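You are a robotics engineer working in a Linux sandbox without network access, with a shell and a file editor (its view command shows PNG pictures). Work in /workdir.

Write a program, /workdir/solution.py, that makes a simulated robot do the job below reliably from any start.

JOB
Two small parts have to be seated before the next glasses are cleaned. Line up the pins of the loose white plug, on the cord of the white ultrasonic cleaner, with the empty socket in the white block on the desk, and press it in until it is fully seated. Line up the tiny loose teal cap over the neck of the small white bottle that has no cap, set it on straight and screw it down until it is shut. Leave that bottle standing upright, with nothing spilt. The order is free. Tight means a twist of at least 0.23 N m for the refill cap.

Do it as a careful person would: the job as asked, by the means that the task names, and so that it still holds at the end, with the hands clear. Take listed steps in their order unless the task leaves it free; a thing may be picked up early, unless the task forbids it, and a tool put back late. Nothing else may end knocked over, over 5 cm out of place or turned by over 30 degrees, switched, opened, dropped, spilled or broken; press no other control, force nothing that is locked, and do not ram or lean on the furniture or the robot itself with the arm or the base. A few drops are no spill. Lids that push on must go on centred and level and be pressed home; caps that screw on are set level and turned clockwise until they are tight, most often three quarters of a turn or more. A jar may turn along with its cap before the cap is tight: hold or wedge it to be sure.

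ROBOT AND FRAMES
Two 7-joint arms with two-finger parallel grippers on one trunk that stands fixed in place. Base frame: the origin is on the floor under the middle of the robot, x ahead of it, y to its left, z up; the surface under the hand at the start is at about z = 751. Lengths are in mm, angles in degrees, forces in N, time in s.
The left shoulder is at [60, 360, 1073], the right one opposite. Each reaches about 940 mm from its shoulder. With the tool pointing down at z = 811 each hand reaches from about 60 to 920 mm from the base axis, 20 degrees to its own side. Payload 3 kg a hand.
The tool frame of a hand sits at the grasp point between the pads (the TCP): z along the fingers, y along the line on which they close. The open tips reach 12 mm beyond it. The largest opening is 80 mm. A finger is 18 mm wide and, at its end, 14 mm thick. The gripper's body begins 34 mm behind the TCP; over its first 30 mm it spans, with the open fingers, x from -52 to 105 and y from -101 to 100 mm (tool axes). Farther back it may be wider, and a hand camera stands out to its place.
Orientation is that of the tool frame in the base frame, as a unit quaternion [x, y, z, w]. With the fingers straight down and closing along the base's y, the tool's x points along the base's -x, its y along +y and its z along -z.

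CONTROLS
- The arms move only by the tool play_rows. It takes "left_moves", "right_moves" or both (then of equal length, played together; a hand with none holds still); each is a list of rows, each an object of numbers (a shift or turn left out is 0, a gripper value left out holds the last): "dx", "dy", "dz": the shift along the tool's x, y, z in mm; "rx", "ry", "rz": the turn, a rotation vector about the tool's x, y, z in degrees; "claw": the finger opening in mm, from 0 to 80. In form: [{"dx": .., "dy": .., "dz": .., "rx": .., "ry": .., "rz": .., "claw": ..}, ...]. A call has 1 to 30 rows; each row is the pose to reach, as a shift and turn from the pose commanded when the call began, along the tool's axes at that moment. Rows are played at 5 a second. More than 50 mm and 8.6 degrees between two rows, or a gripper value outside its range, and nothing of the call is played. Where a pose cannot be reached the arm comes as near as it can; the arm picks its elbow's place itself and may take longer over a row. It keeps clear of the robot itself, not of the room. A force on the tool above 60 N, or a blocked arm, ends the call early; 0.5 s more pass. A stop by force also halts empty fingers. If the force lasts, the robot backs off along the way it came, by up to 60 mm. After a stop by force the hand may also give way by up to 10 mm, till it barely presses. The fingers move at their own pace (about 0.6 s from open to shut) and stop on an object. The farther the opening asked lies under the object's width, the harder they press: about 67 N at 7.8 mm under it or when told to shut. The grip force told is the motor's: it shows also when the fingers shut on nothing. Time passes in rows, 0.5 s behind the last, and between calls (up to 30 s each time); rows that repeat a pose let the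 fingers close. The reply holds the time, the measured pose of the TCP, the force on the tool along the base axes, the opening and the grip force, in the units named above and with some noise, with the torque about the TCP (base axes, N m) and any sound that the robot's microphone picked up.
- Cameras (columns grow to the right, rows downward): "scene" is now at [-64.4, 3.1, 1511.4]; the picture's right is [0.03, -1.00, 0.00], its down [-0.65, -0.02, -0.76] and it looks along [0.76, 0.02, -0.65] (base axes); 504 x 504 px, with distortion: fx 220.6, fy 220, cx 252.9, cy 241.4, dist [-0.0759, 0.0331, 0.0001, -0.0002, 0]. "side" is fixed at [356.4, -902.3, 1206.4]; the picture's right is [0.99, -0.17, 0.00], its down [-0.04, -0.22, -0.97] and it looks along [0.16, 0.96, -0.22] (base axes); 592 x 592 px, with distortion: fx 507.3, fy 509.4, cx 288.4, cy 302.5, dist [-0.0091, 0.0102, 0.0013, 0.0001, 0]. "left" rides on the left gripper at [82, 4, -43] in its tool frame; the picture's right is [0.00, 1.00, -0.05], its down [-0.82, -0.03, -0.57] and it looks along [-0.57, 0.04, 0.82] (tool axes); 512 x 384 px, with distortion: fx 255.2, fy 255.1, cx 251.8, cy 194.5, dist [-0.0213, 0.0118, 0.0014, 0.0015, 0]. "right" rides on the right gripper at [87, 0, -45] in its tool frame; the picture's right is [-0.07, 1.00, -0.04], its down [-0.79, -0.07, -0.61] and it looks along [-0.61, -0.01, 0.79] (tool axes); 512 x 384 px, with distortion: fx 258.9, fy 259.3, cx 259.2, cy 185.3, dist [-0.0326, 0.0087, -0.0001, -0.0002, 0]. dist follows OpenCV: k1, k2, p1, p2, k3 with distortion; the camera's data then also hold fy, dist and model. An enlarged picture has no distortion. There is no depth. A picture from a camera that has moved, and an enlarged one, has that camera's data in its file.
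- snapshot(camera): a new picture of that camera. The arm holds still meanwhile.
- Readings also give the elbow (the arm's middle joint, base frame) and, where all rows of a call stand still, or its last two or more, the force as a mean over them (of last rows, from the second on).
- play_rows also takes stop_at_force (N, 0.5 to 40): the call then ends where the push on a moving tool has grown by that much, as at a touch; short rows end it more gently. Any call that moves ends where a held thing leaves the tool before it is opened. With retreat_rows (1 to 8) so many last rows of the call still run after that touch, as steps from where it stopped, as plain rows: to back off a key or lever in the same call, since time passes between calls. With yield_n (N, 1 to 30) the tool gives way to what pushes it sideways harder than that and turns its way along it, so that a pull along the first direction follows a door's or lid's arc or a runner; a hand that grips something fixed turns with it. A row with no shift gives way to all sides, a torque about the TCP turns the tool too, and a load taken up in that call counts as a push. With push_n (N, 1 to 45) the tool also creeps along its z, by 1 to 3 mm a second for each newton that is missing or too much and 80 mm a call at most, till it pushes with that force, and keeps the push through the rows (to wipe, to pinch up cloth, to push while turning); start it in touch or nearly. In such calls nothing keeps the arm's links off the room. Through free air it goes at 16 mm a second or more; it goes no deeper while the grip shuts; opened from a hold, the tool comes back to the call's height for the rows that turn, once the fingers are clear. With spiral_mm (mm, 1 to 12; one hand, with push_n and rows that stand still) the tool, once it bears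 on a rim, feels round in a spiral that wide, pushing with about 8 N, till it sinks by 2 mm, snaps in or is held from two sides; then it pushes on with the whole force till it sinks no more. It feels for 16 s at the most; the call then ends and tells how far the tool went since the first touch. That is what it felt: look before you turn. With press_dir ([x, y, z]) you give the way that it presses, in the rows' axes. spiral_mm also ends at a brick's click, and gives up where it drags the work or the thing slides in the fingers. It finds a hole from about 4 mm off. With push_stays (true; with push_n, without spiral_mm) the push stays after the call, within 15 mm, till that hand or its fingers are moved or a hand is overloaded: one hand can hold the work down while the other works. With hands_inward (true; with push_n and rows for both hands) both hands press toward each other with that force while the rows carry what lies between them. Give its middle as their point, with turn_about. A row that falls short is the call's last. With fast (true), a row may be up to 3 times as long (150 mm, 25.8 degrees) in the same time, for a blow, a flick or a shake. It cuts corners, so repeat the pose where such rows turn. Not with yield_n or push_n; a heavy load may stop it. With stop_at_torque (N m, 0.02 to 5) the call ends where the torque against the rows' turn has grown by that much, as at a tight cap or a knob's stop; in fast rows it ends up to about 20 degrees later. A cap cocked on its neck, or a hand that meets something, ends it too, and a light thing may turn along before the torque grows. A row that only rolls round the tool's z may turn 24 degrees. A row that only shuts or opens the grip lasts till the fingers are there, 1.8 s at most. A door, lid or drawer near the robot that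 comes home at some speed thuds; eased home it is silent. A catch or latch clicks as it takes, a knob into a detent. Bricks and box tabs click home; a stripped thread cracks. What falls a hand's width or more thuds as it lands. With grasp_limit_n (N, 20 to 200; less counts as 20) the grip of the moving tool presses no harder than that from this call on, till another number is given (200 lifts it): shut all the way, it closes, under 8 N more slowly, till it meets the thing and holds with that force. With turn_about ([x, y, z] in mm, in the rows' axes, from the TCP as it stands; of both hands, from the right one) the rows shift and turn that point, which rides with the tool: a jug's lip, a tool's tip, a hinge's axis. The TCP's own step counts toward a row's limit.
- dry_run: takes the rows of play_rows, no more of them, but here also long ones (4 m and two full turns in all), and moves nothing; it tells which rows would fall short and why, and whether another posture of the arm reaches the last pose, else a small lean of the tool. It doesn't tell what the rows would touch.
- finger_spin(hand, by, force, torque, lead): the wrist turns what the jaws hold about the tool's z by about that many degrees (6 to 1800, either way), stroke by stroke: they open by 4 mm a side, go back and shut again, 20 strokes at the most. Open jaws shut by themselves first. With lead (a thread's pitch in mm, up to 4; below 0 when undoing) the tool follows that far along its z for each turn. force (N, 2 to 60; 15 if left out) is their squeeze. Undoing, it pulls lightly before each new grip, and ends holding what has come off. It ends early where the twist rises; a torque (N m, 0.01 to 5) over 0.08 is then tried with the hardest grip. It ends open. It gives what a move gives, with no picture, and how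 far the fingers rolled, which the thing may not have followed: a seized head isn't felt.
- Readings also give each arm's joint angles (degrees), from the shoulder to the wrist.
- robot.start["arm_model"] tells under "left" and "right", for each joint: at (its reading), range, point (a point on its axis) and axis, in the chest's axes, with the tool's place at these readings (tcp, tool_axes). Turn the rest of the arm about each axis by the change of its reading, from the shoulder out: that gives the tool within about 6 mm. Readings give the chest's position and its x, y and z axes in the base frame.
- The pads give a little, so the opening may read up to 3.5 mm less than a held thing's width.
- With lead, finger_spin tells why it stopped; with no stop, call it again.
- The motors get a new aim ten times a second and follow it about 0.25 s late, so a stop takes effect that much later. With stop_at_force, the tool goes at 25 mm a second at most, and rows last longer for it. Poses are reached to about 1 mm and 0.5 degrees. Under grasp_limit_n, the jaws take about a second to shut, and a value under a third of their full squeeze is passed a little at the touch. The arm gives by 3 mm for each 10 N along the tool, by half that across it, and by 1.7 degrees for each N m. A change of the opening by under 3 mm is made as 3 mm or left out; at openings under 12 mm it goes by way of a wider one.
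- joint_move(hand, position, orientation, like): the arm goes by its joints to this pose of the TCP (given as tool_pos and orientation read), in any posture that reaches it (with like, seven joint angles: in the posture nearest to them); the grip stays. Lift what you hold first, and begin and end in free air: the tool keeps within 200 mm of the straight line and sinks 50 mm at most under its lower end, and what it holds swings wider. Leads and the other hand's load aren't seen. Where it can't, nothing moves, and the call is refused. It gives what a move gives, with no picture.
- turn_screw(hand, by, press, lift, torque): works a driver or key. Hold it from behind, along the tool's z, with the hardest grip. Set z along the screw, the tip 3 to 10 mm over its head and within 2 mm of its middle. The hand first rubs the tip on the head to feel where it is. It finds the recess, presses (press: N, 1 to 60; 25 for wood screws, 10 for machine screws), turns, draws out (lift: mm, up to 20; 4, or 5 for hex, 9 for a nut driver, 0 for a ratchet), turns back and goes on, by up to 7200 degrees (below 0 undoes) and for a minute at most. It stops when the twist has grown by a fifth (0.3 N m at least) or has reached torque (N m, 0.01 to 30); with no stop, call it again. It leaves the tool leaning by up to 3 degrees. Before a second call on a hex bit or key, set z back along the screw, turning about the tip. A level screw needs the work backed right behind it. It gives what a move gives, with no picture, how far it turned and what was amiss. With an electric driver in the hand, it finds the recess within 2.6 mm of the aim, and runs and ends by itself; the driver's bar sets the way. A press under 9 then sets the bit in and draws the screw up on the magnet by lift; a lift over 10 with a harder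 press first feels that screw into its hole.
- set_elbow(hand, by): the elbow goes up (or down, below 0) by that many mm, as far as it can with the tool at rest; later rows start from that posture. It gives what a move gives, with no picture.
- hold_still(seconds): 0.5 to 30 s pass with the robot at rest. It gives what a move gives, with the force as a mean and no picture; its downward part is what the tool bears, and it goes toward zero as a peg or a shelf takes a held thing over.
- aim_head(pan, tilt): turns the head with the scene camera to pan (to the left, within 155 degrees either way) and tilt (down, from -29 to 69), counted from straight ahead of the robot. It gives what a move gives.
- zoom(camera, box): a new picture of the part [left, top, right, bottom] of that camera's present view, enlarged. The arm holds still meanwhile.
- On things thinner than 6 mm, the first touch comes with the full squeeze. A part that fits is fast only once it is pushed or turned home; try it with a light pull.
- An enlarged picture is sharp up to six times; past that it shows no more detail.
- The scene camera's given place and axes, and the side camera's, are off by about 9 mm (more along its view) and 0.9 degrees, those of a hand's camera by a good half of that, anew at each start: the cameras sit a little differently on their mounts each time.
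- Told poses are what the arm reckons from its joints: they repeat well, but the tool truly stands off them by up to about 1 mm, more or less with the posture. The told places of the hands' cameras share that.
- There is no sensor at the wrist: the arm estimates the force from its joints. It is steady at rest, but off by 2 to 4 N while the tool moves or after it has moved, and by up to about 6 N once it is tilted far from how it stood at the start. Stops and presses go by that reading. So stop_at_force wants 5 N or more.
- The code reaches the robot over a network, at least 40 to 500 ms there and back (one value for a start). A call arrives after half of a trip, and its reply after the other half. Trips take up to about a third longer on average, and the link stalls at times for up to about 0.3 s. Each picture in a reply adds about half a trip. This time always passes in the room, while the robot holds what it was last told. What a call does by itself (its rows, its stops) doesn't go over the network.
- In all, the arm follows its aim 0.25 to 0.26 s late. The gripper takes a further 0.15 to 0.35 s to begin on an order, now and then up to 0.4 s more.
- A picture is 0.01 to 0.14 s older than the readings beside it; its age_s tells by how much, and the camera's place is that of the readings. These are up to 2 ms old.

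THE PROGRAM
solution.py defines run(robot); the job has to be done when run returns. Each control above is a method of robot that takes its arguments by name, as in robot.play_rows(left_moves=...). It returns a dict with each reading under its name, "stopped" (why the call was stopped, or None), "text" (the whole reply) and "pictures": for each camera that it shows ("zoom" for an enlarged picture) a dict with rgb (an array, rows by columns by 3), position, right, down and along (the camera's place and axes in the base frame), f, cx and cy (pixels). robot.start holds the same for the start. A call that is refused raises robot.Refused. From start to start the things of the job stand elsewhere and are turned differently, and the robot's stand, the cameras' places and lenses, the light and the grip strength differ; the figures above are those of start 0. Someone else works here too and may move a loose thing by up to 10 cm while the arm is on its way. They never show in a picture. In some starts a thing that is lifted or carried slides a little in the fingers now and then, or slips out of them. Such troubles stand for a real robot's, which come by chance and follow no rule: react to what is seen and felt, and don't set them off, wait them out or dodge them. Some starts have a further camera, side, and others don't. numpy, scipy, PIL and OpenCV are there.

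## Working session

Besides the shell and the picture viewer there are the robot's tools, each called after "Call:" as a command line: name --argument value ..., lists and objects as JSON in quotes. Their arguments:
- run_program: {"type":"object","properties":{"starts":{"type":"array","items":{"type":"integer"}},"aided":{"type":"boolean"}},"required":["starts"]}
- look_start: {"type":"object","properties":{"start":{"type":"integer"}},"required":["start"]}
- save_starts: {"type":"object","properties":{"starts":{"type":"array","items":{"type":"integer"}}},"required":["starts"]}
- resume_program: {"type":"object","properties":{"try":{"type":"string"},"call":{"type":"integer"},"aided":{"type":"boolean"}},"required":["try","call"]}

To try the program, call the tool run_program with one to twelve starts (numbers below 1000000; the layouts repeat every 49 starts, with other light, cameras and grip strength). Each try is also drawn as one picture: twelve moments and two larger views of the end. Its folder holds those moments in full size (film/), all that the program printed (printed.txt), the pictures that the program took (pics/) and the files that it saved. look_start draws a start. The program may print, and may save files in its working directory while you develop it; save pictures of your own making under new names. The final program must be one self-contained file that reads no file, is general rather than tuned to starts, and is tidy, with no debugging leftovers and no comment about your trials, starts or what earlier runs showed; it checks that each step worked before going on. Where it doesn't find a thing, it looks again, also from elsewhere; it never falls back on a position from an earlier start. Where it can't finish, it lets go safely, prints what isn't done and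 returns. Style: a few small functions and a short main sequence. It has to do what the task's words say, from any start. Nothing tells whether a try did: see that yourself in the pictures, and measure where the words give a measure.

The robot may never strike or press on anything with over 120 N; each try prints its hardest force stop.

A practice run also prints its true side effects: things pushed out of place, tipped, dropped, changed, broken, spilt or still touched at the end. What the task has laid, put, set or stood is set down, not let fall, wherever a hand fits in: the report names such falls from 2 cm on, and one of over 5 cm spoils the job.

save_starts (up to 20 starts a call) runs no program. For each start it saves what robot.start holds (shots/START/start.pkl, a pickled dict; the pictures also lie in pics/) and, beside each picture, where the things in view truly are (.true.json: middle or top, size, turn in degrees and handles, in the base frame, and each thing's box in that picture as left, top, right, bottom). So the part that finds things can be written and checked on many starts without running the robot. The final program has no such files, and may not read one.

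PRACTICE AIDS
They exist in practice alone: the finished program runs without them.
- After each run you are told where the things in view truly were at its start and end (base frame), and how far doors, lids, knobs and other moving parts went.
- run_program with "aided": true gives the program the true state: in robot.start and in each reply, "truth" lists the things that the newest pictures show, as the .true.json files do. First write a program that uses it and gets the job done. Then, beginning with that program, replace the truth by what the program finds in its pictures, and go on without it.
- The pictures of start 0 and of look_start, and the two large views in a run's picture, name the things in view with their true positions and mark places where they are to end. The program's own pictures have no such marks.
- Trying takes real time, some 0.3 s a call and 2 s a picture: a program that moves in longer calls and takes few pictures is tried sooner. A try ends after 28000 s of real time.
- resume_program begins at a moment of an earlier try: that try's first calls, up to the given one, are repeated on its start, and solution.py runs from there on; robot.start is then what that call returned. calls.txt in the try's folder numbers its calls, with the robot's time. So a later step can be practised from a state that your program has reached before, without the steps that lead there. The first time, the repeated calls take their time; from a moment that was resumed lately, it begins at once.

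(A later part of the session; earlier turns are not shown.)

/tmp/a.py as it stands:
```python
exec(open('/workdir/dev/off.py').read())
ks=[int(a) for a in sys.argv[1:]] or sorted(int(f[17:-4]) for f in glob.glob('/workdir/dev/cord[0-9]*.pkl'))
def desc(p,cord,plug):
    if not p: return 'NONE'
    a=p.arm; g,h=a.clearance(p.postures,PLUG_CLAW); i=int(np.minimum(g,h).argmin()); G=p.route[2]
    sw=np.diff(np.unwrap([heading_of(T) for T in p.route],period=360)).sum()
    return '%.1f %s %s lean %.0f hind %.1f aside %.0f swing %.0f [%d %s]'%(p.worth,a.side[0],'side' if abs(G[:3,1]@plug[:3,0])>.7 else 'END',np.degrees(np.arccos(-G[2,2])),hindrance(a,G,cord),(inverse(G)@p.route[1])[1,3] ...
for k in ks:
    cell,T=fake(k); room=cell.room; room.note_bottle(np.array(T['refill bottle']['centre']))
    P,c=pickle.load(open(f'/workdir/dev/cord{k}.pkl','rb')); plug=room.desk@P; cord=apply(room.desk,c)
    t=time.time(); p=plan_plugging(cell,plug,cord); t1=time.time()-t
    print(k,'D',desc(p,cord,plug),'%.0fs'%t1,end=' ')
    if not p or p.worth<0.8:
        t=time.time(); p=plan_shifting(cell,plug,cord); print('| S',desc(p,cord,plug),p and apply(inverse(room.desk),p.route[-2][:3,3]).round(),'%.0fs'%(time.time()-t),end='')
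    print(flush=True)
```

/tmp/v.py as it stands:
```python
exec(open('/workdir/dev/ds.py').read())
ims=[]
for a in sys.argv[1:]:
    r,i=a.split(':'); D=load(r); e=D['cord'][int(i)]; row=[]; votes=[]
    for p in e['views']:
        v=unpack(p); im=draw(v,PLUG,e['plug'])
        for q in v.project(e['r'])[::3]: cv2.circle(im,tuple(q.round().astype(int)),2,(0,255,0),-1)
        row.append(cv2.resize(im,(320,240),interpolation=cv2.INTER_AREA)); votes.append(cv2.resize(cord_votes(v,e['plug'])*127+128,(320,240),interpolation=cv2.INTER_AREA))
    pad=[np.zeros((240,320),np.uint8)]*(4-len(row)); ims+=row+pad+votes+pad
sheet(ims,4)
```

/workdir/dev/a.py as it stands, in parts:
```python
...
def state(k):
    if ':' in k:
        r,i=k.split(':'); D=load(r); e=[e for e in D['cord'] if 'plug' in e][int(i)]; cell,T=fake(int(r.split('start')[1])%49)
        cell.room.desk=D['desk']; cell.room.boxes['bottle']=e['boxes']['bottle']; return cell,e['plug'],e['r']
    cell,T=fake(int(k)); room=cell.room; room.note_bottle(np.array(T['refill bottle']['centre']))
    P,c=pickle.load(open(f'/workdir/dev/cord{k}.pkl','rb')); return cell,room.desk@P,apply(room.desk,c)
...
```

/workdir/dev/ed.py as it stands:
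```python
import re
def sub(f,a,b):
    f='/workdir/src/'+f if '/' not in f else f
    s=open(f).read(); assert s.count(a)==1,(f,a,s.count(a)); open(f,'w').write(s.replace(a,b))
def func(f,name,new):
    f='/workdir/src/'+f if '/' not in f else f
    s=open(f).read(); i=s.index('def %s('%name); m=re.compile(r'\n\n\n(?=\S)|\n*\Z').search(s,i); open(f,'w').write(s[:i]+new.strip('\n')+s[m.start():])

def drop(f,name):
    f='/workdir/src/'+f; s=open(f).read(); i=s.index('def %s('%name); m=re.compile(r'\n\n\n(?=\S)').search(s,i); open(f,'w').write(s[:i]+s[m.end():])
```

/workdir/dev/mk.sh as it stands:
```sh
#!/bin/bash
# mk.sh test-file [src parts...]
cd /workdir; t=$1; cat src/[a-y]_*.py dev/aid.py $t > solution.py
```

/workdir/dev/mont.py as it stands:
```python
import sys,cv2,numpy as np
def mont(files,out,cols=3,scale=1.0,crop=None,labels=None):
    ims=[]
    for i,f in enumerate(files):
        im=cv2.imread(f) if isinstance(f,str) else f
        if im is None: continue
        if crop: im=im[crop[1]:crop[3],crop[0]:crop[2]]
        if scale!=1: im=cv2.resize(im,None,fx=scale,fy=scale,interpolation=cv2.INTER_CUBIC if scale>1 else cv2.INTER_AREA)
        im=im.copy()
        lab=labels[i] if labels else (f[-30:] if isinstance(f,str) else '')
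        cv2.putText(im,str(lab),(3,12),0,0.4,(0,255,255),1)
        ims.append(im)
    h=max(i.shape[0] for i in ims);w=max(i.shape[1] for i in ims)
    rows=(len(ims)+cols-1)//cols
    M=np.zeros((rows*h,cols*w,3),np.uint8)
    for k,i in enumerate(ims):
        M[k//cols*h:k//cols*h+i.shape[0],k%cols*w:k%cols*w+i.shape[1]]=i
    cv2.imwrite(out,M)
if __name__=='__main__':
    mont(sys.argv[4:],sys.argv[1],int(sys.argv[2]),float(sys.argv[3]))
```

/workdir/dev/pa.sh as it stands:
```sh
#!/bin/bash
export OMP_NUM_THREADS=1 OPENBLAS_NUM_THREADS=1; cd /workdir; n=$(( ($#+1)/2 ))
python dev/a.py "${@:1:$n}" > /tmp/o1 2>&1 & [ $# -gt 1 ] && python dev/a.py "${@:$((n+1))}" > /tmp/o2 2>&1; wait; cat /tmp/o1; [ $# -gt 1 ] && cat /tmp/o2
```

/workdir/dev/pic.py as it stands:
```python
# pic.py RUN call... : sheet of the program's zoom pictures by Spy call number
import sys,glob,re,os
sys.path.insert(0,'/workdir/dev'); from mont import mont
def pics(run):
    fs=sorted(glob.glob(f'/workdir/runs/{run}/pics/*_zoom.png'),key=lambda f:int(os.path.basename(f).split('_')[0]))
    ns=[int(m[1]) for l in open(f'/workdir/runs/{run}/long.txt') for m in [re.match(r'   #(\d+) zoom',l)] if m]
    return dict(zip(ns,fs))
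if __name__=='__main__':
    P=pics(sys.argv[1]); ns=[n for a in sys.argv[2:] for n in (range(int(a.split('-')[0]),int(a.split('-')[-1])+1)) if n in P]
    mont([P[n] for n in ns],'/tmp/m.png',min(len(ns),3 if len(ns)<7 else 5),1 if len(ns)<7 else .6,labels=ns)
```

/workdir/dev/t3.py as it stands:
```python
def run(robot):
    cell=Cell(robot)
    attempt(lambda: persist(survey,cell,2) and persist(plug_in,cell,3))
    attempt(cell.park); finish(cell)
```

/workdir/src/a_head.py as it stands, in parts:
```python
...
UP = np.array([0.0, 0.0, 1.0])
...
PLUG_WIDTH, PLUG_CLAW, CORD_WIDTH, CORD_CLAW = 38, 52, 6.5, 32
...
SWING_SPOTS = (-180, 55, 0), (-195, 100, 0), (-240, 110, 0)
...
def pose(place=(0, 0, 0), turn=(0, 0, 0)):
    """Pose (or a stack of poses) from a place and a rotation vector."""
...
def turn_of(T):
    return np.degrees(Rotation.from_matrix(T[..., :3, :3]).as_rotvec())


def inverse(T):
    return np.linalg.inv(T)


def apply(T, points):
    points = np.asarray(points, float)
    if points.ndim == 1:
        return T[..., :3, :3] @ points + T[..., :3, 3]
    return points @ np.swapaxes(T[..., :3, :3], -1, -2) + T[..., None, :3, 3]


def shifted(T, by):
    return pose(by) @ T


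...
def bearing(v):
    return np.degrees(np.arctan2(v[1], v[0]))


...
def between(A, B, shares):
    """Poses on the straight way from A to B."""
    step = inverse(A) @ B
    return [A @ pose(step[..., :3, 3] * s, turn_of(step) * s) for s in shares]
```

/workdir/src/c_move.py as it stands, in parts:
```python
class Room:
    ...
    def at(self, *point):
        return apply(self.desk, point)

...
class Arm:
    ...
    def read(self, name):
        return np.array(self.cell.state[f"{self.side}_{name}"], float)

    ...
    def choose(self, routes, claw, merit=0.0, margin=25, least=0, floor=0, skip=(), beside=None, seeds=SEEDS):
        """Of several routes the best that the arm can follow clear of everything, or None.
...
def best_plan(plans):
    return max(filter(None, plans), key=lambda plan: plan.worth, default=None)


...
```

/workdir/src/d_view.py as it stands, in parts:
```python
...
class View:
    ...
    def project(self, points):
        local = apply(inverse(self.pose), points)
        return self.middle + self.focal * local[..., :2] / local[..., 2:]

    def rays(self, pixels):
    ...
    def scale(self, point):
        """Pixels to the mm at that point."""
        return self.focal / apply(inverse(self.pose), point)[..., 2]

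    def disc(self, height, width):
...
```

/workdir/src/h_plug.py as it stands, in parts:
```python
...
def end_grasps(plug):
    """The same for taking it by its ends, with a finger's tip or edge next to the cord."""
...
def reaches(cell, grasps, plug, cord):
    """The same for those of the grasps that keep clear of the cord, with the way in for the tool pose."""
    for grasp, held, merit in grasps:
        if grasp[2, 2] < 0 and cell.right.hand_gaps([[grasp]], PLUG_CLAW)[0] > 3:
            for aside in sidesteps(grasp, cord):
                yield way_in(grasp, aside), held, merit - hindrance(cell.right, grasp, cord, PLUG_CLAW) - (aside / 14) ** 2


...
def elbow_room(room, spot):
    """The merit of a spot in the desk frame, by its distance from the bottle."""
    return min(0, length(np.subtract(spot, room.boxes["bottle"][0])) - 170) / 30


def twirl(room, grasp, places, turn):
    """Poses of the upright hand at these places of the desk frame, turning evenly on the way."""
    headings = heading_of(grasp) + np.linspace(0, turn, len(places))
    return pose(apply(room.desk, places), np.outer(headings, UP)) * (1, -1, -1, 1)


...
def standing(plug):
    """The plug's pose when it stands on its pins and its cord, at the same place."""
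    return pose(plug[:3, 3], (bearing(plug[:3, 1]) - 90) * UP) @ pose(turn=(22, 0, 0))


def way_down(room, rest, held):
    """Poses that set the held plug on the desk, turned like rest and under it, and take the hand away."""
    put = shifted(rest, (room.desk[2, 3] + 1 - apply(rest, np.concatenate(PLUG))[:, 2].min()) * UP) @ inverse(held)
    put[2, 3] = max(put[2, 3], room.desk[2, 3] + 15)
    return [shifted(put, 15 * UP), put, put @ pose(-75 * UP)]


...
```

```bash
cd /workdir && cat dev/ds.py; ls runs/068_start282/pics | tail -30; tail -40 runs/068_start282/long.txt | cut -c1-220; cat dev/pics.py
```

```text
exec(open('/workdir/dev/off.py').read())
from mont import mont
def load(run): return pickle.load(open(f'/workdir/runs/{run}/data.pkl','rb'))
def bgr(v): return np.ascontiguousarray(np.clip(v.rgb if isinstance(v,View) else v['rgb'],0,255).astype(np.uint8)[...,::-1])
def calib(D):
    v=View(D['scene_socket'][0]); px=find_holes(v,831); P=v.on_level(px,831); sights=[('scene',v,px)]
    for cam,tag in (('left','left_socket'),('right','socket')):
        for p in D[tag]:
            v=View(p); sights.append((cam,v,find_holes(v,831)))
    return calibrate(sights,pose(P.mean(0)-[0,0,80]))
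def draw(v,shape,place,half=None):
    im=bgr(v); im=np.clip(im*(200/np.percentile(im,98)),0,255).astype(np.uint8)
    for p in outline(shape,place,v)[1]: cv2.circle(im,tuple((p*8).round().astype(int)),6,(0,0,255),-1,cv2.LINE_AA,3)
    if half:
        c=v.project(place[:3,3]); r=int(half*v.scale(place[:3,3])); im=cv2.resize(cv2.getRectSubPix(im,(2*r,2*r),tuple(c.round())),(300,300),interpolation=cv2.INTER_CUBIC)
    return im
def unpack(p): return View(dict(p,rgb=cv2.imdecode(p['rgb'],1)))
def runs(*pats): return [os.path.basename(d) for p in pats for d in sorted(glob.glob('/workdir/runs/%s*'%p))]
def sheet(ims,cols,out='/tmp/m.png'):
    h=max(i.shape[0] for i in ims); w=max(i.shape[1] for i in ims); rows=-(-len(ims)//cols); M=np.zeros((rows*h,cols*w,3),np.uint8)
    for k,i in enumerate(ims):
        if i.ndim==2: i=np.dstack([np.clip(i,0,255).astype(np.uint8)]*3)
        M[k//cols*h:k//cols*h+i.shape[0],k%cols*w:k%cols*w+i.shape[1]]=i
    cv2.imwrite(out,M)
def label(im,t): cv2.putText(im,t,(3,14),0,0.45,(0,255,255),1,cv2.LINE_AA); return im
191_zoom.json
191_zoom.png
192_zoom.json
192_zoom.png
198_zoom.json
198_zoom.png
199_zoom.json
199_zoom.png
200_zoom.json
200_zoom.png
201_zoom.json
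201_zoom.png
202_zoom.json
202_zoom.png
208_zoom.json
208_zoom.png
214_zoom.json
214_zoom.png
218_zoom.json
218_zoom.png
219_zoom.json
219_zoom.png
224_zoom.json
224_zoom.png
225_zoom.json
225_zoom.png
227_zoom.json
227_zoom.png
228_zoom.json
228_zoom.png
#163 find_plug FAILED the plug was not found
TROUBLE plug_in the plug was not found
   #164 joint r 236.6 [521.3, -133.9, 1019.5] F [-0.6, 0.0, -1.6] Tz -0.03 -0.06 gap 58.4 0.0 [ 22.  -2.   6. 130.  -6.  53.  73.]  
   #165 joint r 238.1 [524.7, -265.7, 1091.2] F [-0.8, 0.5, -2.0] Tz 0.09 -0.13 gap 58.4 0.1 [ 16. -14.  -2. 131.  -7.  63.  46.]  
   #166 joint r 240.3 [482.8, -384.2, 1151.3] F [-1.0, 0.1, -1.9] Tz 0.12 -0.03 gap 58.4 0.0 [  3. -25.  -4. 132.  -6.  72.  17.]  
   #167 joint r 241.8 [400.0, -479.7, 1200.2] F [0.4, -1.3, -0.7] Tz 0.04 -0.09 gap 58.4 0.0 [ -6. -37. -10. 134.  -6.  82. -13.]  
   #168 zoom scene
   #169 zoom scene
#169 measure Fit(0.99 [431.6 180.8 738.7] z[0. 0. 1.] h180) bottle scene 
   #170 zoom scene
#170 find_bottle [431.55 180.83 738.7 ] | False  
   #171 zoom scene
#171 socket_is_empty True  
   #172 zoom scene
   #173 joint r 245.1 [503.0, -382.9, 1207.7] F [0.0, 0.1, -1.3] Tz 0.25 -0.05 gap 58.4 0.1 [  6. -19.  -4. 118. -10.  85.   6.]  
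   #174 joint r 246.4 [566.3, -252.4, 1188.5] F [0.1, -1.1, -1.6] Tz 0.05 -0.07 gap 58.4 0.1 [ 11.  -3.   6. 104. -13.  87.  24.]  
   #175 joint r 247.8 [585.1, -98.7, 1145.8] F [-0.4, -0.9, -2.4] Tz 0.09 -0.01 gap 58.4 0.0 [ 28.  12.   5.  91. -17.  89.  42.]  
   #176 joint r 249.0 [555.8, 45.6, 1089.0] F [0.4, -0.2, -1.3] Tz 0.13 0.07 gap 58.4 0.0 [ 38.  26.   9.  78. -20.  92.  58.]  
   #177 joint r 250.9 [493.1, 162.4, 1026.4] F [-2.1, -0.1, -1.6] Tz 0.02 -0.1 gap 58.4 0.0 [ 48.  39.  10.  67. -22.  93.  72.]  
   #178 zoom right
   #179 joint r 253.0 [543.1, 93.9, 1025.4] F [-0.8, 0.5, -1.1] Tz 0.1 -0.21 gap 58.4 0.0 [ 38.  26.   9.  88. -14.  73.  30.]  
   #180 joint r 254.8 [577.4, 1.4, 1026.6] F [-1.0, 0.3, -1.5] Tz -0.01 -0.09 gap 58.4 0.0 [ 27.  14.   9. 108.  -6.  54. -12.]  
   #181 joint r 256.5 [588.7, -98.3, 1027.0] F [-1.5, -1.2, -1.5] Tz 0.03 -0.02 gap 58.4 0.1 [ 18.   4.   8. 125.   1.  37. -49.]  
   #182 joint r 258.1 [577.7, -203.2, 1026.3] F [-1.6, -0.4, -2.9] Tz 0.11 -0.07 gap 58.4 0.0 [ 14.  -6.   3. 141.   8.  21. -83.]  
   #183 zoom right
#183 spot_plug [703.28 216.44 773.09]  
   #184 joint r 261.8 [543.0, -123.3, 1031.2] F [-0.5, -2.3, -1.5] Tz -0.02 0.05 gap 58.4 0.0 [ 35.  -7.  -8. 143.   6.  19. -75.]  
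   #185 joint r 263.2 [567.8, -4.9, 973.5] F [-1.3, -1.0, -0.1] Tz 0.12 0.21 gap 58.4 0.1 [ 37.  12.  -1. 135.   7.  -4. -85.]  
   #186 joint r 264.6 [639.7, 61.2, 907.1] F [-0.6, -2.0, -1.0] Tz 0.06 0.28 gap 58.4 0.0 [ 40.  35.  -4. 116.   1. -17. -88.]  
   #187 zoom right
   #188 zoom right
   #189 joint r 266.9 [558.8, 50.8, 942.6] F [-0.8, -0.1, -1.1] Tz 0.06 -0.02 gap 58.4 0.0 [  56.   20.  -16.  128.    2.   -1. -101.]  
   #190 joint r 268.4 [552.7, 119.6, 959.5] F [-2.2, -1.3, -2.4] Tz 0.06 0.12 gap 58.4 0.0 [  80.   28.  -36.  120.    1.    1. -128.]  
   #191 joint r 269.8 [613.0, 184.0, 964.2] F [-2.8, -3.0, -1.6] Tz 0.08 0.16 gap 58.4 0.1 [  84.   47.  -47.  103.   -8.   -3. -131.]  
   #192 zoom right
   #193 zoom right
   #194 joint r 272.4 [601.7, 255.9, 958.2] F [-2.4, -1.4, -1.9] Tz 0.14 0.0 gap 58.4 0.1 [  72.   48.  -29.   83.  -27.   21. -155.]  
   #195 zoom right
   #196 zoom right
#196 spot_plug [ 548.24 -102.18  770.41]  
# pics.py RUN:a-b ...: small sheet of zoom pictures
import sys; sys.path.insert(0,'/workdir/dev')
from pic import pics
exec(open('/workdir/dev/ds.py').read())
import json
os.path.exists('/tmp/m.png') and os.remove('/tmp/m.png')
ims=[]; W=int(os.environ.get('W',280))
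for a in sys.argv[1:]:
    r,*sp=a.split(':'); P=pics(runs(r)[0])
    for s in sp:
        for n in range(int(s.split('-')[0]),int(s.split('-')[-1])+1):
            if n in P:
                im=cv2.imread(P[n]); im=np.clip(im*(225/np.percentile(im,99)),0,255).astype(np.uint8)
                try:
                    if json.load(open(P[n][:-3]+'json'))['down'][2]>0: im=im[::-1,::-1]
                except Exception: pass
                ims.append(label(cv2.resize(im,(W,W*3//4),interpolation=cv2.INTER_AREA),r[9:]+' #%d'%n))
sheet(ims,min(len(ims),1700//W))
```

```bash
cd /workdir && python - <<'E'
exec(open('dev/ed.py').read())
sub('d_view.py','''        return self.middle + self.focal * local[..., :2] / local[..., 2:]
''','''        return self.middle + self.scale(points)[..., None] * local[..., :2]
''')
sub('d_view.py','''        return self.focal / apply(inverse(self.pose), point)[..., 2]
''','''        return self.focal / np.maximum(apply(inverse(self.pose), point)[..., 2], 20)
''')
E
grep -n "def project" -A4 src/d_view.py; python dev/s3.py 068 060_start269 063; cat dev/rod*.py | head -150; ls dev
```

```text
14:    def project(self, points):
15-        local = apply(inverse(self.pose), points)
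16-        return self.middle + self.scale(points)[..., None] * local[..., :2]
17-
18-    def rays(self, pixels):
068_start260:
  #93 z1. fit 0.95 d(-4.21r) drag
  #150 z0.96 fit 0.94 p(-0.88r){sideH l58 r24 h0.0 a0 w80} c0.93 c0.92 h0.96 touch19.3 spiral5.7 in5.8 insert touch13.3 *snap* press
  cleaner [-4. -4.  0.]
068_start263:
  #92 z0.95 fit 0.93 u(0.05r){END l30 r-24 h0.0 a0 w100} c0.95 c0.88 shift
  #166 z0.88 fit 0.96 p(2.59r){side l8 r0 h0.0 a0 w186} c0.93 c0.95 h0.95 touch6.1 in6.1 insert touch12.4 *snap* press
  cleaner [0. 0. 0.]
068_start277:
  #90 z0.71 fit 0.92 p(-10.98r){side^H l13 r6 h6.1 a24 w-99} s(-2.75r){side l55 r18 h2.6 a0 w20} c0.89 c0.92 !the fingers missed what  g58.3
  #157 z0.71 fit 0.95 s(-4.49r){side l55 r18 h3.9 a-0 w19} c0.91 c0.25 !the plug is no longer wh g52.1
  #220 z0.71 fit 0.94 u(-0.08r){END^ l44 r72 h0.0 a-0 w-121} c0.96 c0.87 shift !the plug could not be se g58.3
  cleaner [-15. -54.   0.]
068_start282:
  #89 z0.88 fit 0.93 u(0.55r){END l35 r24 h0.8 a0 w-124} c0.84 c0.98 shift !the plug was not found g58.4
068_start288:
  #96 z1. fit 0.92 u(1.52r){END l21 r-24 h0.0 a0 w124} c0.91 c0.93 shift
  #167 z0.88 fit 0.92 p(2.55r){side l6 r0 h0.0 a0 w212} c0.92 c0.92 h0.99 touch12.0 in7.8 insert touch12.9 *snap* press
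  cleaner [0. 0. 0.]
060_start269: p(-7.78r){side l57 r-12 h6.3 a-4 w66} s(-0.81r){side l23 r5 h1.8 a-0 w9} c0.93 c0.86 shift p(0.24r){side l2 r-0 h0.4 a0 w76} c0.95 c0.9 h0.94 touch17.8 *snap* spiral0.4 in1.3 insert touch13.4 press
  cleaner [0. 0. 0.]
063_start260:
  #95 z1. fit 0.93 p(2.67r){side l28 r0 h0.0 a0 w90} u(1.59l) !the plug was not found g32.0
  #175 z0.86 fit 0.95 p(-0.67r){sideH l13 r3 h0.0 a0 w68} c0.96 c0.92 h0.96 touch12.1 in7.3 insert touch13.2 *snap* press
  cleaner [-14. -17.   0.]
063_start262:
  #92 z0.7 fit 0.94 p(-2.33r){side^ l32 r0 h1.9 a0 w-371} s(-0.89l){END l31 r50 h0.0 a0 w30} c0.97 c0.96 shift
  #163 z0.7 fit 0.95 p(-0.25r){side^ l14 r0 h0.0 a0 w-372} c0.84 c0.76 h0.91 touch12.0 in10.7 insert touch13.7 *snap* press
  cleaner [ 2. -2.  0.]
063_start269:
  #87 z0.92 fit 0.81 p(-8.87r){sideH l57 r-12 h6.0 a-12 w66} p(1.53r){side l28 r-9 h0.0 a-0 w78} u(1.13l) !the plug was not found g31.7 !the plug could not be se g80.0
  cleaner [-282.  211.   61.]
063_start277:
  #90 z0.71 fit 0.93 p(-10.84r){side^H l13 r6 h6.0 a24 w-99} s(-3.02r){side l55 r18 h2.9 a0 w20} c0.88 c0.92 !the fingers missed what  g58.3
  #158 z0.71 fit 0.94 s(-4.85r){side l45 r15 h4.9 a0 w19} c0.89 c0.32 !the plug is no longer wh g52.1
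  cleaner [0. 0. 0.]
# rod.py RUN:idx ... : elastic chain with the traced cord as its rest shape
__name__='x'
exec(open('/workdir/dev/a.py').read())
K=float(os.environ.get('K',50)); WL=0.017; WP=0.3
class Rod:
    def __init__(s,P,c):
        s.P=P; s.n=c[np.r_[3:112:12,119]][::-1].copy(); s.n[:,2]=np.maximum(s.n[:,2],3); s.d=np.diff(s.n,axis=0); s.N=len(s.d)+1
    def fk(s,x):
        R=Rotation.from_rotvec(x.reshape(-1,3)).as_matrix().reshape(-1,s.N,3,3)
        for i in range(1,s.N): R[:,i]=R[:,i-1]@R[:,i]
        n=s.n[0]+np.cumsum(np.einsum('bijk,ik->bij',R[:,:-1],s.d),1)
        return n,R[:,-1]@s.P[:3,:3],n[:,-1]+R[:,-1]@(s.P[:3,3]-s.n[-1])
    def res(s,x,T):
        x=np.atleast_2d(x); n,R,p=s.fk(x)
        return np.c_[x*np.sqrt(K),np.sqrt(2*WL*(n[...,2]+300)),np.minimum(n[...,2]-3,0)*.5,(p-T[:3,3])*1,Rotation.from_matrix(R@T[:3,:3].T).as_rotvec()*100]
    def solve(s,x,T):
        def jac(x): r=s.res(np.r_[x[None],x+1e-6*np.eye(len(x))],T); return (r[1:]-r[0]).T/1e-6
        o=least_squares(lambda x:s.res(x,T)[0],x,jac,method='lm',max_nfev=60)
        return o.x,o.fun[-6:-3],o.fun[-3:]*100,o.cost
def rest(x,y,nose,pitch=27):
    T=pose((x,y,0),(nose-90)*UP)@pose(turn=(pitch,0,0)); return shifted(T,-apply(T,np.concatenate(PLUG))[:,2].min()*UP)
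if __name__=='x' and ks and not os.environ.get('LIB'):
  for k in ks:
    cell,plug,cord=state(k); I=inverse(cell.room.desk); P=I@plug; rod=Rod(P,apply(I,cord)); n0=bearing(P[:3,1]); print(k,P[:3,3].round(),round(n0))
    for side in (1,-1):
        x=np.zeros(3*rod.N); xy=P[:2,3].copy()
        for a in range(0,361,15):
            for it in range(8):
                T=rest(*xy,n0+side*a); x,F,M,E=rod.solve(x,T); xy+=np.clip(F[:2]*60,-8,8)
            foot=apply(T,(0,0,-31)); Mf=M+np.cross(T[:3,3]-foot,F); yh=unit(T[:3,1]*(1,1,0))
            if a%30==0: print('  yaw %4d at'%(side*a),xy.round(),'F',F.round(2),'roll %.1f yaw %.1f pitch %.1f E %.0f'%(Mf@yh,Mf[2],Mf@T[:3,0],E))
import os; os.environ['LIB']='1'
exec(open('/workdir/dev/rod.py').read())
def st(k):
    cell,plug,cord=state(k); I=inverse(cell.room.desk); return I@plug,apply(I,cord)
def wrench(T,F,M):
    foot=apply(T,(0,0,-31)); Mf=M+np.cross(T[:3,3]-foot,F); yh=unit(T[:3,1]*(1,1,0)); return Mf@yh,Mf[2],Mf@np.cross(yh,UP)
for s,obs in ((263,'062:1 065:1 065:2 066:1 067:1'),(288,'062:1 065:1 065:2 067:1'),(282,'062:1 064:1 064:2 065:1 065:2 067:1')):
    P,c=st('065_start%d:0'%s); rod=Rod(P,c); n0=bearing(P[:3,1]); print(s)
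    for o in obs.split():
        Q,q=st('%s_start%d:%s'%(o[:3],s,o[4:])); x=np.zeros(3*rod.N)
        for T in between(P,Q,np.linspace(0,1,8)): x,F,M,E=rod.solve(x,T)
        n=rod.fk(x)[0][0]; print('  obs',o,Q[:3,3].round(),'yaw %.0f'%((bearing(Q[:3,1])-n0+180)%360-180),'F',F.round(2),'roll %.1f yaw %.1f pitch %.1f'%wrench(Q,F,M),'shape err %.0f'%cdist(n,q).min(1).mean())
    for side in (1,-1):
        x=np.zeros(3*rod.N); xy=P[:2,3].copy()
        for a in range(15,211,15):
            def f(xy):
                global x,F,w
                T=rest(*xy,n0+side*a); x,F,M,E=rod.solve(x,T); w=wrench(T,F,M); return np.r_[F[:2]/.15,w[0]/2,w[1]/3]
            for it in range(4):
                r=f(xy); J=np.array([f(xy+d)-r for d in 2*np.eye(2)]).T/2; xy-=np.clip(np.linalg.lstsq(J,r,rcond=None)[0],-10,10)
            r=f(xy)
            if a%30==0: print('  yaw %4d at'%(side*a),xy.round(),'own',(rest(0,0,n0,0)[:2,:2].T@(xy-P[:2,3])).round(),'F',F.round(2),'roll %.1f yaw %.1f pitch %.1f'%w,'cost %.1f'%length(r))
import os,re; os.environ['LIB']='1'
exec(open('/workdir/dev/rod.py').read())
def wrench(T,F,M):
    foot=apply(T,(0,0,-31)); Mf=M+np.cross(T[:3,3]-foot,F); yh=unit(T[:3,1]*(1,1,0)); return Mf@yh,Mf[2],Mf@np.cross(yh,UP)
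class Soft(Rod):
    def __init__(s,P,c,lim): Rod.__init__(s,P,c); s.lim=np.radians(lim); s.x=np.zeros(3*s.N); s.T=P
    def go(s,T,step=12):
        d=inverse(s.T)@T; n=int(max(length(d[:3,3]),length(turn_of(d)))/step)+1
        for U in between(s.T,T,np.arange(1,n+1)/n):
            s.x,F,M,E=s.solve(s.x,U); X=s.x.reshape(-1,3); m=length(X)[:,None]; s.peak=np.degrees(m.max())
            if m.max()>s.lim:
                pl=X*np.maximum(0,1-s.lim/(m+1e-9)); nn,R,p=s.fk(pl.ravel()); A=Rotation.from_rotvec(pl).as_matrix()
                for i in range(1,s.N): A[i]=A[i-1]@A[i]
                s.n=np.r_[s.n[:1],nn[0]]; s.d=np.diff(s.n,axis=0); s.P=pose(p[0],turn_of(R[0])); s.x=np.einsum('ijk,ik->ij',A,X-pl).ravel()
        s.T=T; return F,wrench(T,F,M)
if os.environ.get('FIT'):
  for r in ks:
    cell,plug,cord=state(r+':0'); I=inverse(cell.room.desk); _,Q,q=state(r+':1'); Q=I@Q; q=apply(I,q); way=[]
    for l in open(f'/workdir/runs/{r}/long.txt'):
        if 'shift_plug' in l: break
        m=re.search(r'play_ (\w) \S+ (\[.*?\]).* gap (\S+) \S+ \[(.*?)\]',l)
        if m and 33<float(m[3])<42:
            arm=cell.left if m[1]=='l' else cell.right; T=arm.kin.chain(np.array(m[4].split(),float)[None])[0,6]@arm.kin.tool; T[:3,3]=eval(m[2]); way.append(T)
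    way=[I@T@inverse(way[0])@plug for T in way]
    for lim in (12,16,20,25,30,90):
        rod=Soft(I@plug,apply(I,cord),lim); pk=0
        for T in way: w0=rod.go(T); pk=max(pk,rod.peak)
        F,w=rod.go(Q); print(r,lim,'peak %.0f'%pk,'put',w0[0][:2].round(2),np.round(w0[1],1),'seen',F[:2].round(2),np.round(w,1),'err %.0f'%cdist(rod.fk(rod.x)[0][0],q).min(1).mean(),flush=True)
exec(open('/workdir/dev/rod3.py').read())
import copy
O=np.array(CORD_OUTLET,float)
for k in ks:
    k,side=k.rsplit('/'); side=int(side)
    cell,plug,cord=state(k); I=inverse(cell.room.desk); P=I@plug; n0=bearing(P[:3,1]); B=-100
    w=coil(apply(plug,(20*side,0,0)),cord); turns=B-n0+np.arange(-720,721,360); turn=turns[abs(turns-w).argmin()]
    print(k,side,'writhe %.0f turn %.0f'%(w,turn),'len %.0f'%(length(np.diff(cord,axis=0)).sum()+24))
    u=np.array([np.cos(np.radians(B)),np.sin(np.radians(B)),0])
    for D in (330,375):
        rod=Soft(P,apply(I,cord),28); pk=0
        for s in np.linspace(0,1,5):
            p=P[:3,3]+(O+230*u-P[:3,3])*s; rod.go(shifted(rest(*p[:2],n0+turn*s,10),35*UP)); pk=max(pk,rod.peak)
        F,_=rod.go(shifted(rest(*(O+D*u)[:2],B,10),25*UP)); out='  D %d pull %.1f:'%(D,length(F))
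        for d in (340,310,280,250):
            if d<D:
                T=rest(*(O+d*u)[:2],B); F,ww=rod.go(T); out+=' | %d F%.2f r%.1f y%.1f p%.0f'%(d,length(F[:2]),*ww)
        print(out,flush=True)
exec(open('/workdir/dev/rod3.py').read())
import copy
O=np.array(CORD_OUTLET,float)
for k in ks:
    k,side=k.rsplit('/'); side=int(side)
    cell,plug,cord=state(k); I=inverse(cell.room.desk); P=I@plug; n0=bearing(P[:3,1]); print(k,side,'nose %.0f'%n0,P[:2,3].round())
    for over,spot in itertools.product((180,270,360),((-240,110),(-180,55),(-190,-30))):
        rod=Soft(P,apply(I,cord),28); turn=-side*over
        for s in np.linspace(0,1,7):
            rod.go(shifted(rest(*(P[:2,3]+(spot-P[:2,3])*s),n0+turn*s,10),50*UP),15)
        v=np.r_[spot,turn].astype(float)
        for it in range(60):
            F,w=rod.go(rest(v[0],v[1],n0+v[2]),30); v+=np.clip(np.r_[F[:2]*60,w[1]*1.2],-8,8)
            if length(np.r_[F[:2]/.1,w[1]/3])<1: break
        n=apply(inverse(rod.T),rod.fk(rod.x)[0][0]); n=ndimage.zoom(n,(6,1),order=1)[:-8]
        print('  over %d %s -> %s turn %.0f F%.2f r%.1f y%.1f p%.0f clear %.0f'%(over,spot,v[:2].round(),v[2],length(F[:2]),*w,length(n[:,:2]).min()),flush=True)
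exec(open('/workdir/dev/rod3.py').read())
for k in ks:
    k,side=k.rsplit('/'); side=int(side)
    cell,plug,cord=state(k); I=inverse(cell.room.desk); P=I@plug; n0=bearing(P[:3,1]); print(k,side,'nose %.0f'%n0,P[:2,3].round())
    t0=-side*((-side*(-95-n0))%360)
    for extra,y in itertools.product((-30,0,30,60),(-35,-70)):
        rod=Soft(P,apply(I,cord),28); turn=t0-side*extra; spot=np.array((-190,y))
        for s in np.linspace(0,1,7):
            F,_=rod.go(shifted(rest(*(P[:2,3]+(spot-P[:2,3])*s),n0+turn*s,0)@pose(turn=(0,-side*25*s,0)),40*UP),15)
        v=np.r_[spot,turn].astype(float); pull=length(F)
        for it in range(60):
            F,w=rod.go(rest(v[0],v[1],n0+v[2]),30); v+=np.clip(np.r_[F[:2]*60,w[1]*1.2],-8,8)
            if length(np.r_[F[:2]/.13,w[1]/4])<1: break
        n=apply(inverse(rod.T),rod.fk(rod.x)[0][0]); n=ndimage.zoom(n,(6,1),order=1)[:-8]
        print('  turn %d %s pull %.1f -> %s turn %.0f F%.2f r%.1f y%.1f p%.0f clear %.0f'%(turn,spot,pull,v[:2].round(),v[2],length(F[:2]),*w,length(n[:,:2]).min()),flush=True)
a.py
aid.py
allc.py
base0.py
base1.py
cord0.pkl
cord1.pkl
cord13.pkl
cord17.pkl
cord18.pkl
cord20.pkl
cord22.pkl
cord23.pkl
cord28.pkl
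cord3.pkl
cord32.pkl
cord33.pkl
cord34.pkl
cord35.pkl
cord36.pkl
cord37.pkl
cord38.pkl
cord39.pkl
cord4.pkl
cord40.pkl
cord42.pkl
cord43.pkl
cord44.pkl
cord45.pkl
cord46.pkl
cord48.pkl
cord8.pkl
cord9.pkl
cords.py
ds.py
ed.py
ih.py
kin0.py
last.py
layout.py
mk.sh
mkr.sh
mont.py
off.py
ov.py
pa.sh
pic.py
pics.py
pinch.py
plot.py
rod.py
rod2.py
rod3.py
rod4.py
rod5.py
rod6.py
s2.sh
s3.py
s4.py
sp.py
sum.py
t1.py
t10.py
t11.py
t12.py
t2.py
t3.py
t4.py
t5.py
t6.py
t7.py
t8.py
t9.py
t_cap.py
t_help.py
t_hook.py
t_plug.py
t_two.py
tc.py
tidy.sh
tops.py
truth.py
v.py
w.py
x_lib.py
```

View /tmp/m.png

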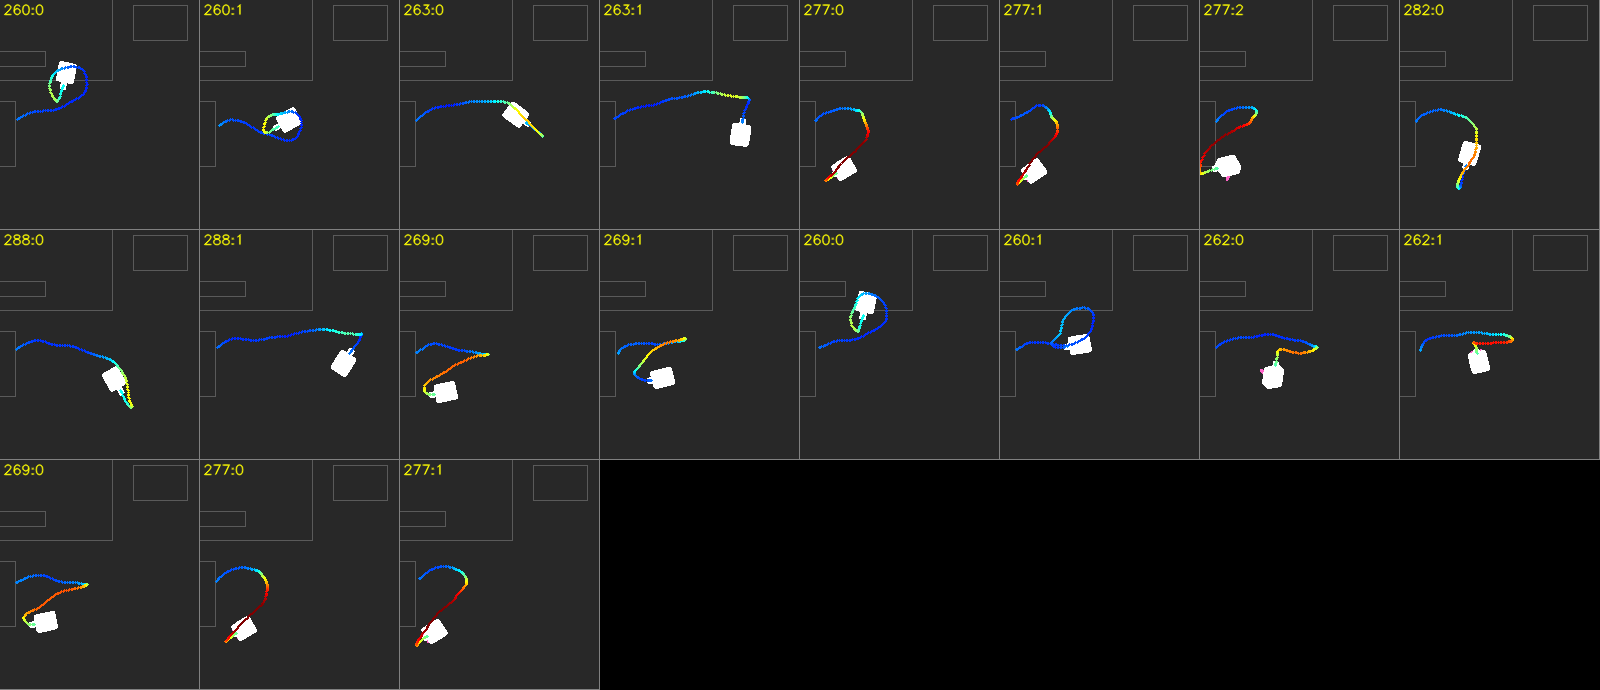

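```bash
cd /workdir && python - <<'E'
exec(open('dev/ed.py').read())
func('h_plug.py','plan_unhooking','''
def plan_unhooking(cell, plug, cord):
    """A plan that turns the plug out from under its cord, stretches that till it gives, and lays it back; or None."""
    room, routes, merits = cell.room, [], []
    for way, held, merit in reaches(cell, end_grasps(plug), plug, cord):
        side, here = np.sign(apply(inverse(held), -40 * UP)[0]), (inverse(room.desk) @ way[2])[:3, 3]
        turn = (-110 - bearing(plug[:3, 1] @ room.desk[:3, :3])) % (-360 * side)
        for spot, x, back, erect in itertools.product(SWING_SPOTS, (-160, -190), (70, 50, 90), (1, 0.6, 0.2)):
            swing = twirl(room, way[2], [*np.linspace(here + 50 * UP, spot + 85 * UP, 3), (x, -35, 70)], turn)
            turned = pose(room.at(x, 30, 0), (turn + side * back) * UP) @ pose(turn=turn_of(plug))
            rest, = between(turned, standing(turned), [erect])
            routes.append([*way, shifted(way[2], 15 * UP), *swing, *way_down(room, rest, held)])
            merits.append(merit + elbow_room(room, spot) + elbow_room(room, (x, 0, 0)) + erect - abs(back - 70) / 40)
    return best_plan(arm.choose(routes, PLUG_CLAW, merits, margin=20, least=3) for arm in cell.arms)
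''')
E
S=1 dev/pa.sh 068_start263:0 068_start288:0 068_start282:0 068_start277:0 068_start277:1 068_start277:2 063_start269:0 060_start269:0
```

```text
068_start263:0 roll -1 D NONE 1s | S 0.8 r {END l40 r-36 h0.0 a0 w-50} [5 floor#10:21] [-176.   84.   31.] 1s | U -0.3 r {END l30 r-24 h0.0 a0 w106} [10 lamp#28:16] 3s
068_start288:0 roll 3 D NONE 0s | S 1.0 r {END l33 r-36 h0.0 a0 w2} [5 floor#10:19] [-221.  106.   31.] 1s | U 1.0 r {END l21 r-24 h0.0 a0 w150} [6 shelf end#26:28] 6s
068_start282:0 roll -2 D NONE 0s | S -0.2 r {END l30 r12 h0.5 a0 w-14} [2 floor#10:23] [-190.  125.   38.] 1s | U 1.1 r {END l30 r12 h0.5 a0 w-24} [2 floor#10:23] 2s
068_start277:0 roll -0 D -10.9 r {side^H l13 r6 h6.1 a24 w-99} [8 floor#22:13] 4s | S -3.2 r {side l55 r18 h2.6 a0 w20} [4 cleaner#22:7] [-214.  172.   37.] 1s
068_start277:1 roll -1 D NONE 3s | S -4.8 r {side l55 r18 h3.9 a-0 w19} [4 cleaner#22:7] [-224.  184.   37.] 1s
068_start277:2 roll -37 D -5.7 r {sideH l56 r42 h1.1 a0 w113} [8 floor#22:3] 1s | S -2.8 l {END l44 r72 h0.0 a-0 w2} [2 cleaner#1:18] [-255.  197.   46.] 1s | U 0.6 r {END l31 r48 h0.0 a-0 w40} [9 floor#22:9] 7s
063_start269:0 roll -2 D -8.9 r {sideH l57 r-12 h6.0 a-12 w66} [1 bottle#11:31] 1s | S -0.8 r {side l23 r5 h1.9 a0 w9} [5 cleaner#19:24] [-214.  185.   37.] 1s
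060_start269:0 roll -2 D -8.3 r {sideH l57 r-12 h6.3 a-4 w66} [8 floor#22:13] 1s | S -0.8 r {side l23 r5 h1.8 a-0 w9} [5 cleaner#19:23] [-214.  185.   37.] 1s
```

```bash
cd /workdir && cat dev/v.py; python dev/v.py 068_start277:0; python - <<'E'
__name__='x'
exec(open('/workdir/dev/a.py').read())
cell,plug,cord=state('068_start277:0'); I=inverse(cell.room.desk)
print((I@plug).round(2)); print(np.c_[apply(I,cord),apply(inverse(plug),cord)][::5].round()); print(cell.room.boxes['bottle'])
E
```

```text
# v.py RUN:idx ... near views of the plug with the traced cord
exec(open('/workdir/dev/ds.py').read())
ims=[]
for a in sys.argv[1:]:
    r,i=a.split(':'); D=load(runs(r)[0]); e=[e for e in D['cord'] if 'plug' in e][int(i)]
    for p in ([e['views'][0]]+e['views'][-4:]):
        v=unpack(p); mid=(e['plug'][:3,3]*2+apply(D['desk'],CORD_OUTLET))/3; im=bgr(v); im=np.clip(im*(230/np.percentile(im,99)),0,255).astype(np.uint8)
        for q in v.project(e['r'])[::3]: cv2.circle(im,tuple((q*8).round().astype(int)),5,(0,0,255),-1,cv2.LINE_AA,3)
        k=int(140*v.scale(mid)); ims.append(label(cv2.resize(cv2.getRectSubPix(im,(2*k,2*k),tuple(v.project(mid).round())),(300,300),interpolation=cv2.INTER_CUBIC),a[-6:]+' %.0f'%e['score']))
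sheet(ims,5)
[[  -0.85    0.37    0.37 -257.14]
 [  -0.52   -0.61   -0.6   231.4 ]
 [   0.     -0.71    0.71   24.37]
 [   0.      0.      0.      1.  ]]
[[-266.  246.   45.    0.  -27.    2.]
 [-271.  254.   55.    0.  -40.    2.]
 [-278.  263.   66.    1.  -57.    3.]
 [-281.  268.   80.    1.  -70.    9.]
 [-276.  264.   94.   -1.  -76.   23.]
 [-268.  255.  105.   -2.  -75.   39.]
 [-257.  246.  112.   -7.  -71.   54.]
 [-246.  236.  118.  -12.  -65.   68.]
 [-235.  224.  122.  -15.  -56.   81.]
 [-224.  212.  121.  -17.  -45.   93.]
 [-213.  201.  117.  -21.  -31.  100.]
 [-203.  191.  109.  -25.  -16.  105.]
 [-191.  185.  101.  -32.   -2.  107.]
 [-179.  184.   90.  -42.   11.  104.]
 [-169.  188.   78.  -52.   21.   96.]
 [-160.  192.   65.  -62.   31.   89.]
 [-149.  195.   53.  -73.   42.   82.]
 [-142.  199.   39.  -81.   51.   72.]
 [-140.  209.   27.  -88.   55.   59.]
 [-137.  223.   19.  -98.   53.   46.]
 [-137.  238.   15. -106.   47.   34.]
 [-141.  254.   13. -111.   37.   21.]
 [-146.  269.   12. -114.   27.    9.]
 [-155.  283.   12. -114.   16.   -2.]]
[(np.float64(-419.0586409641804), np.float64(308.6503660861967), 0), (np.float64(-419.0586409641804), np.float64(308.6503660861967), 90)]
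```

View /tmp/m.png

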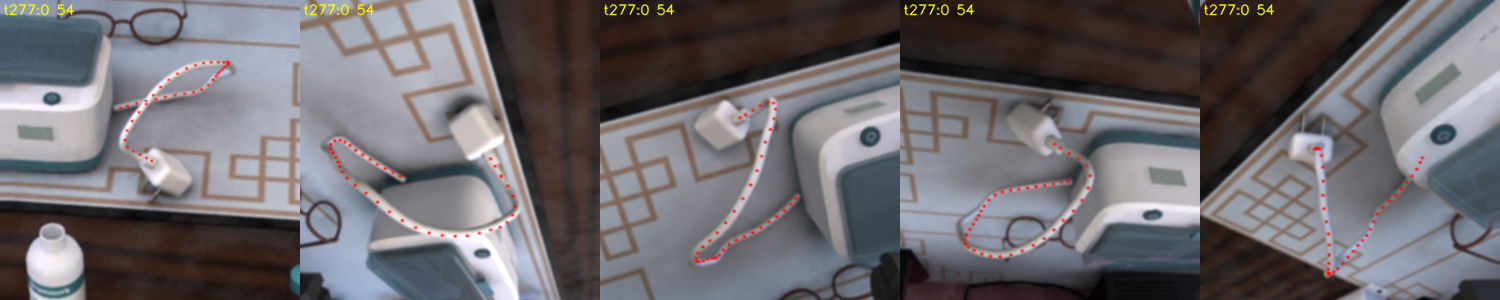

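```bash
cd /workdir && sed -i 's/persist(plug_in,cell,3)/persist(plug_in,cell,6)/' dev/t3.py && dev/mk.sh dev/t3.py && grep -n "#10[5-9] \|#11[0-4] " runs/068_start260/long.txt | cut -c1-260
```

```text
116:   #105 joint r 163.1 [809.9, -64.2, 830.4] F [-0.8, 1.0, 0.4] Tz -0.24 -0.04 gap 80.1 0.1 [  16.   55.    6.   82.  -21.   15. -160.]  
117:   #106 play_ r 164.6 [809.6, -64.3, 830.4] F [-1.0, 1.1, -0.1] Tz -0.24 0.0 gap 31.7 0.2 [  16.   55.    6.   82.  -21.   14. -160.]  
118:   #107 play_ r 168.7 [846.0, -53.4, 765.8] F [-1.5, 0.3, 2.2] Tz -0.19 0.06 gap 31.7 0.1 [  16.   71.    8.   61.  -21.   19. -163.] {'stop_at_force': 12} 
119:   #108 play_ r 169.5 [846.0, -53.4, 765.8] F [-1.2, 0.5, 2.5] Tz -0.19 0.05 gap 31.7 0.1 [  16.   71.    8.   61.  -21.   19. -163.]  
120:   #109 play_ r 170.8 [844.9, -53.5, 765.9] F [-1.8, -1.8, 4.3] Tz -0.19 0.04 gap 31.5 0.0 [  16.   71.    7.   62.  -21.   19. -163.]  
121:   #110 play_ r 172.1 [845.0, -53.5, 765.9] F [-5.1, -2.6, 6.5] Tz -0.18 0.09 gap 31.5 0.0 [  16.   71.    8.   61.  -21.   19. -163.]  
122:   #111 play_ r 173.5 [846.3, -53.5, 766.0] F [-0.3, -0.1, 1.1] Tz -0.07 0.01 gap 31.7 0.0 [  16.   71.    8.   61.  -21.   19. -163.]  ['stopped in row 3 (right hand): the force on the tool passed its limit at 60 N (the readings are from after the stop); 
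123:   #112 play_ r 176.3 [845.6, -53.1, 766.2] F [-0.2, 2.9, -1.1] Tz -0.07 -0.07 gap 5.2 31.7 [  16.   71.    8.   61.  -21.   19. -163.]  
124:   #113 play_ r 177.8 [804.3, -65.4, 765.9] F [2.4, 3.9, -0.1] Tz -0.15 -0.06 gap 5.2 31.8 [  27.   62.   -7.   78.  -21.   13. -138.]  
125:   #114 play_ r 179.5 [760.0, -67.5, 765.9] F [4.6, 4.1, 2.5] Tz -0.2 -0.09 gap 5.2 32.1 [  39.   57.  -19.   88.  -19.   14. -118.]  
```

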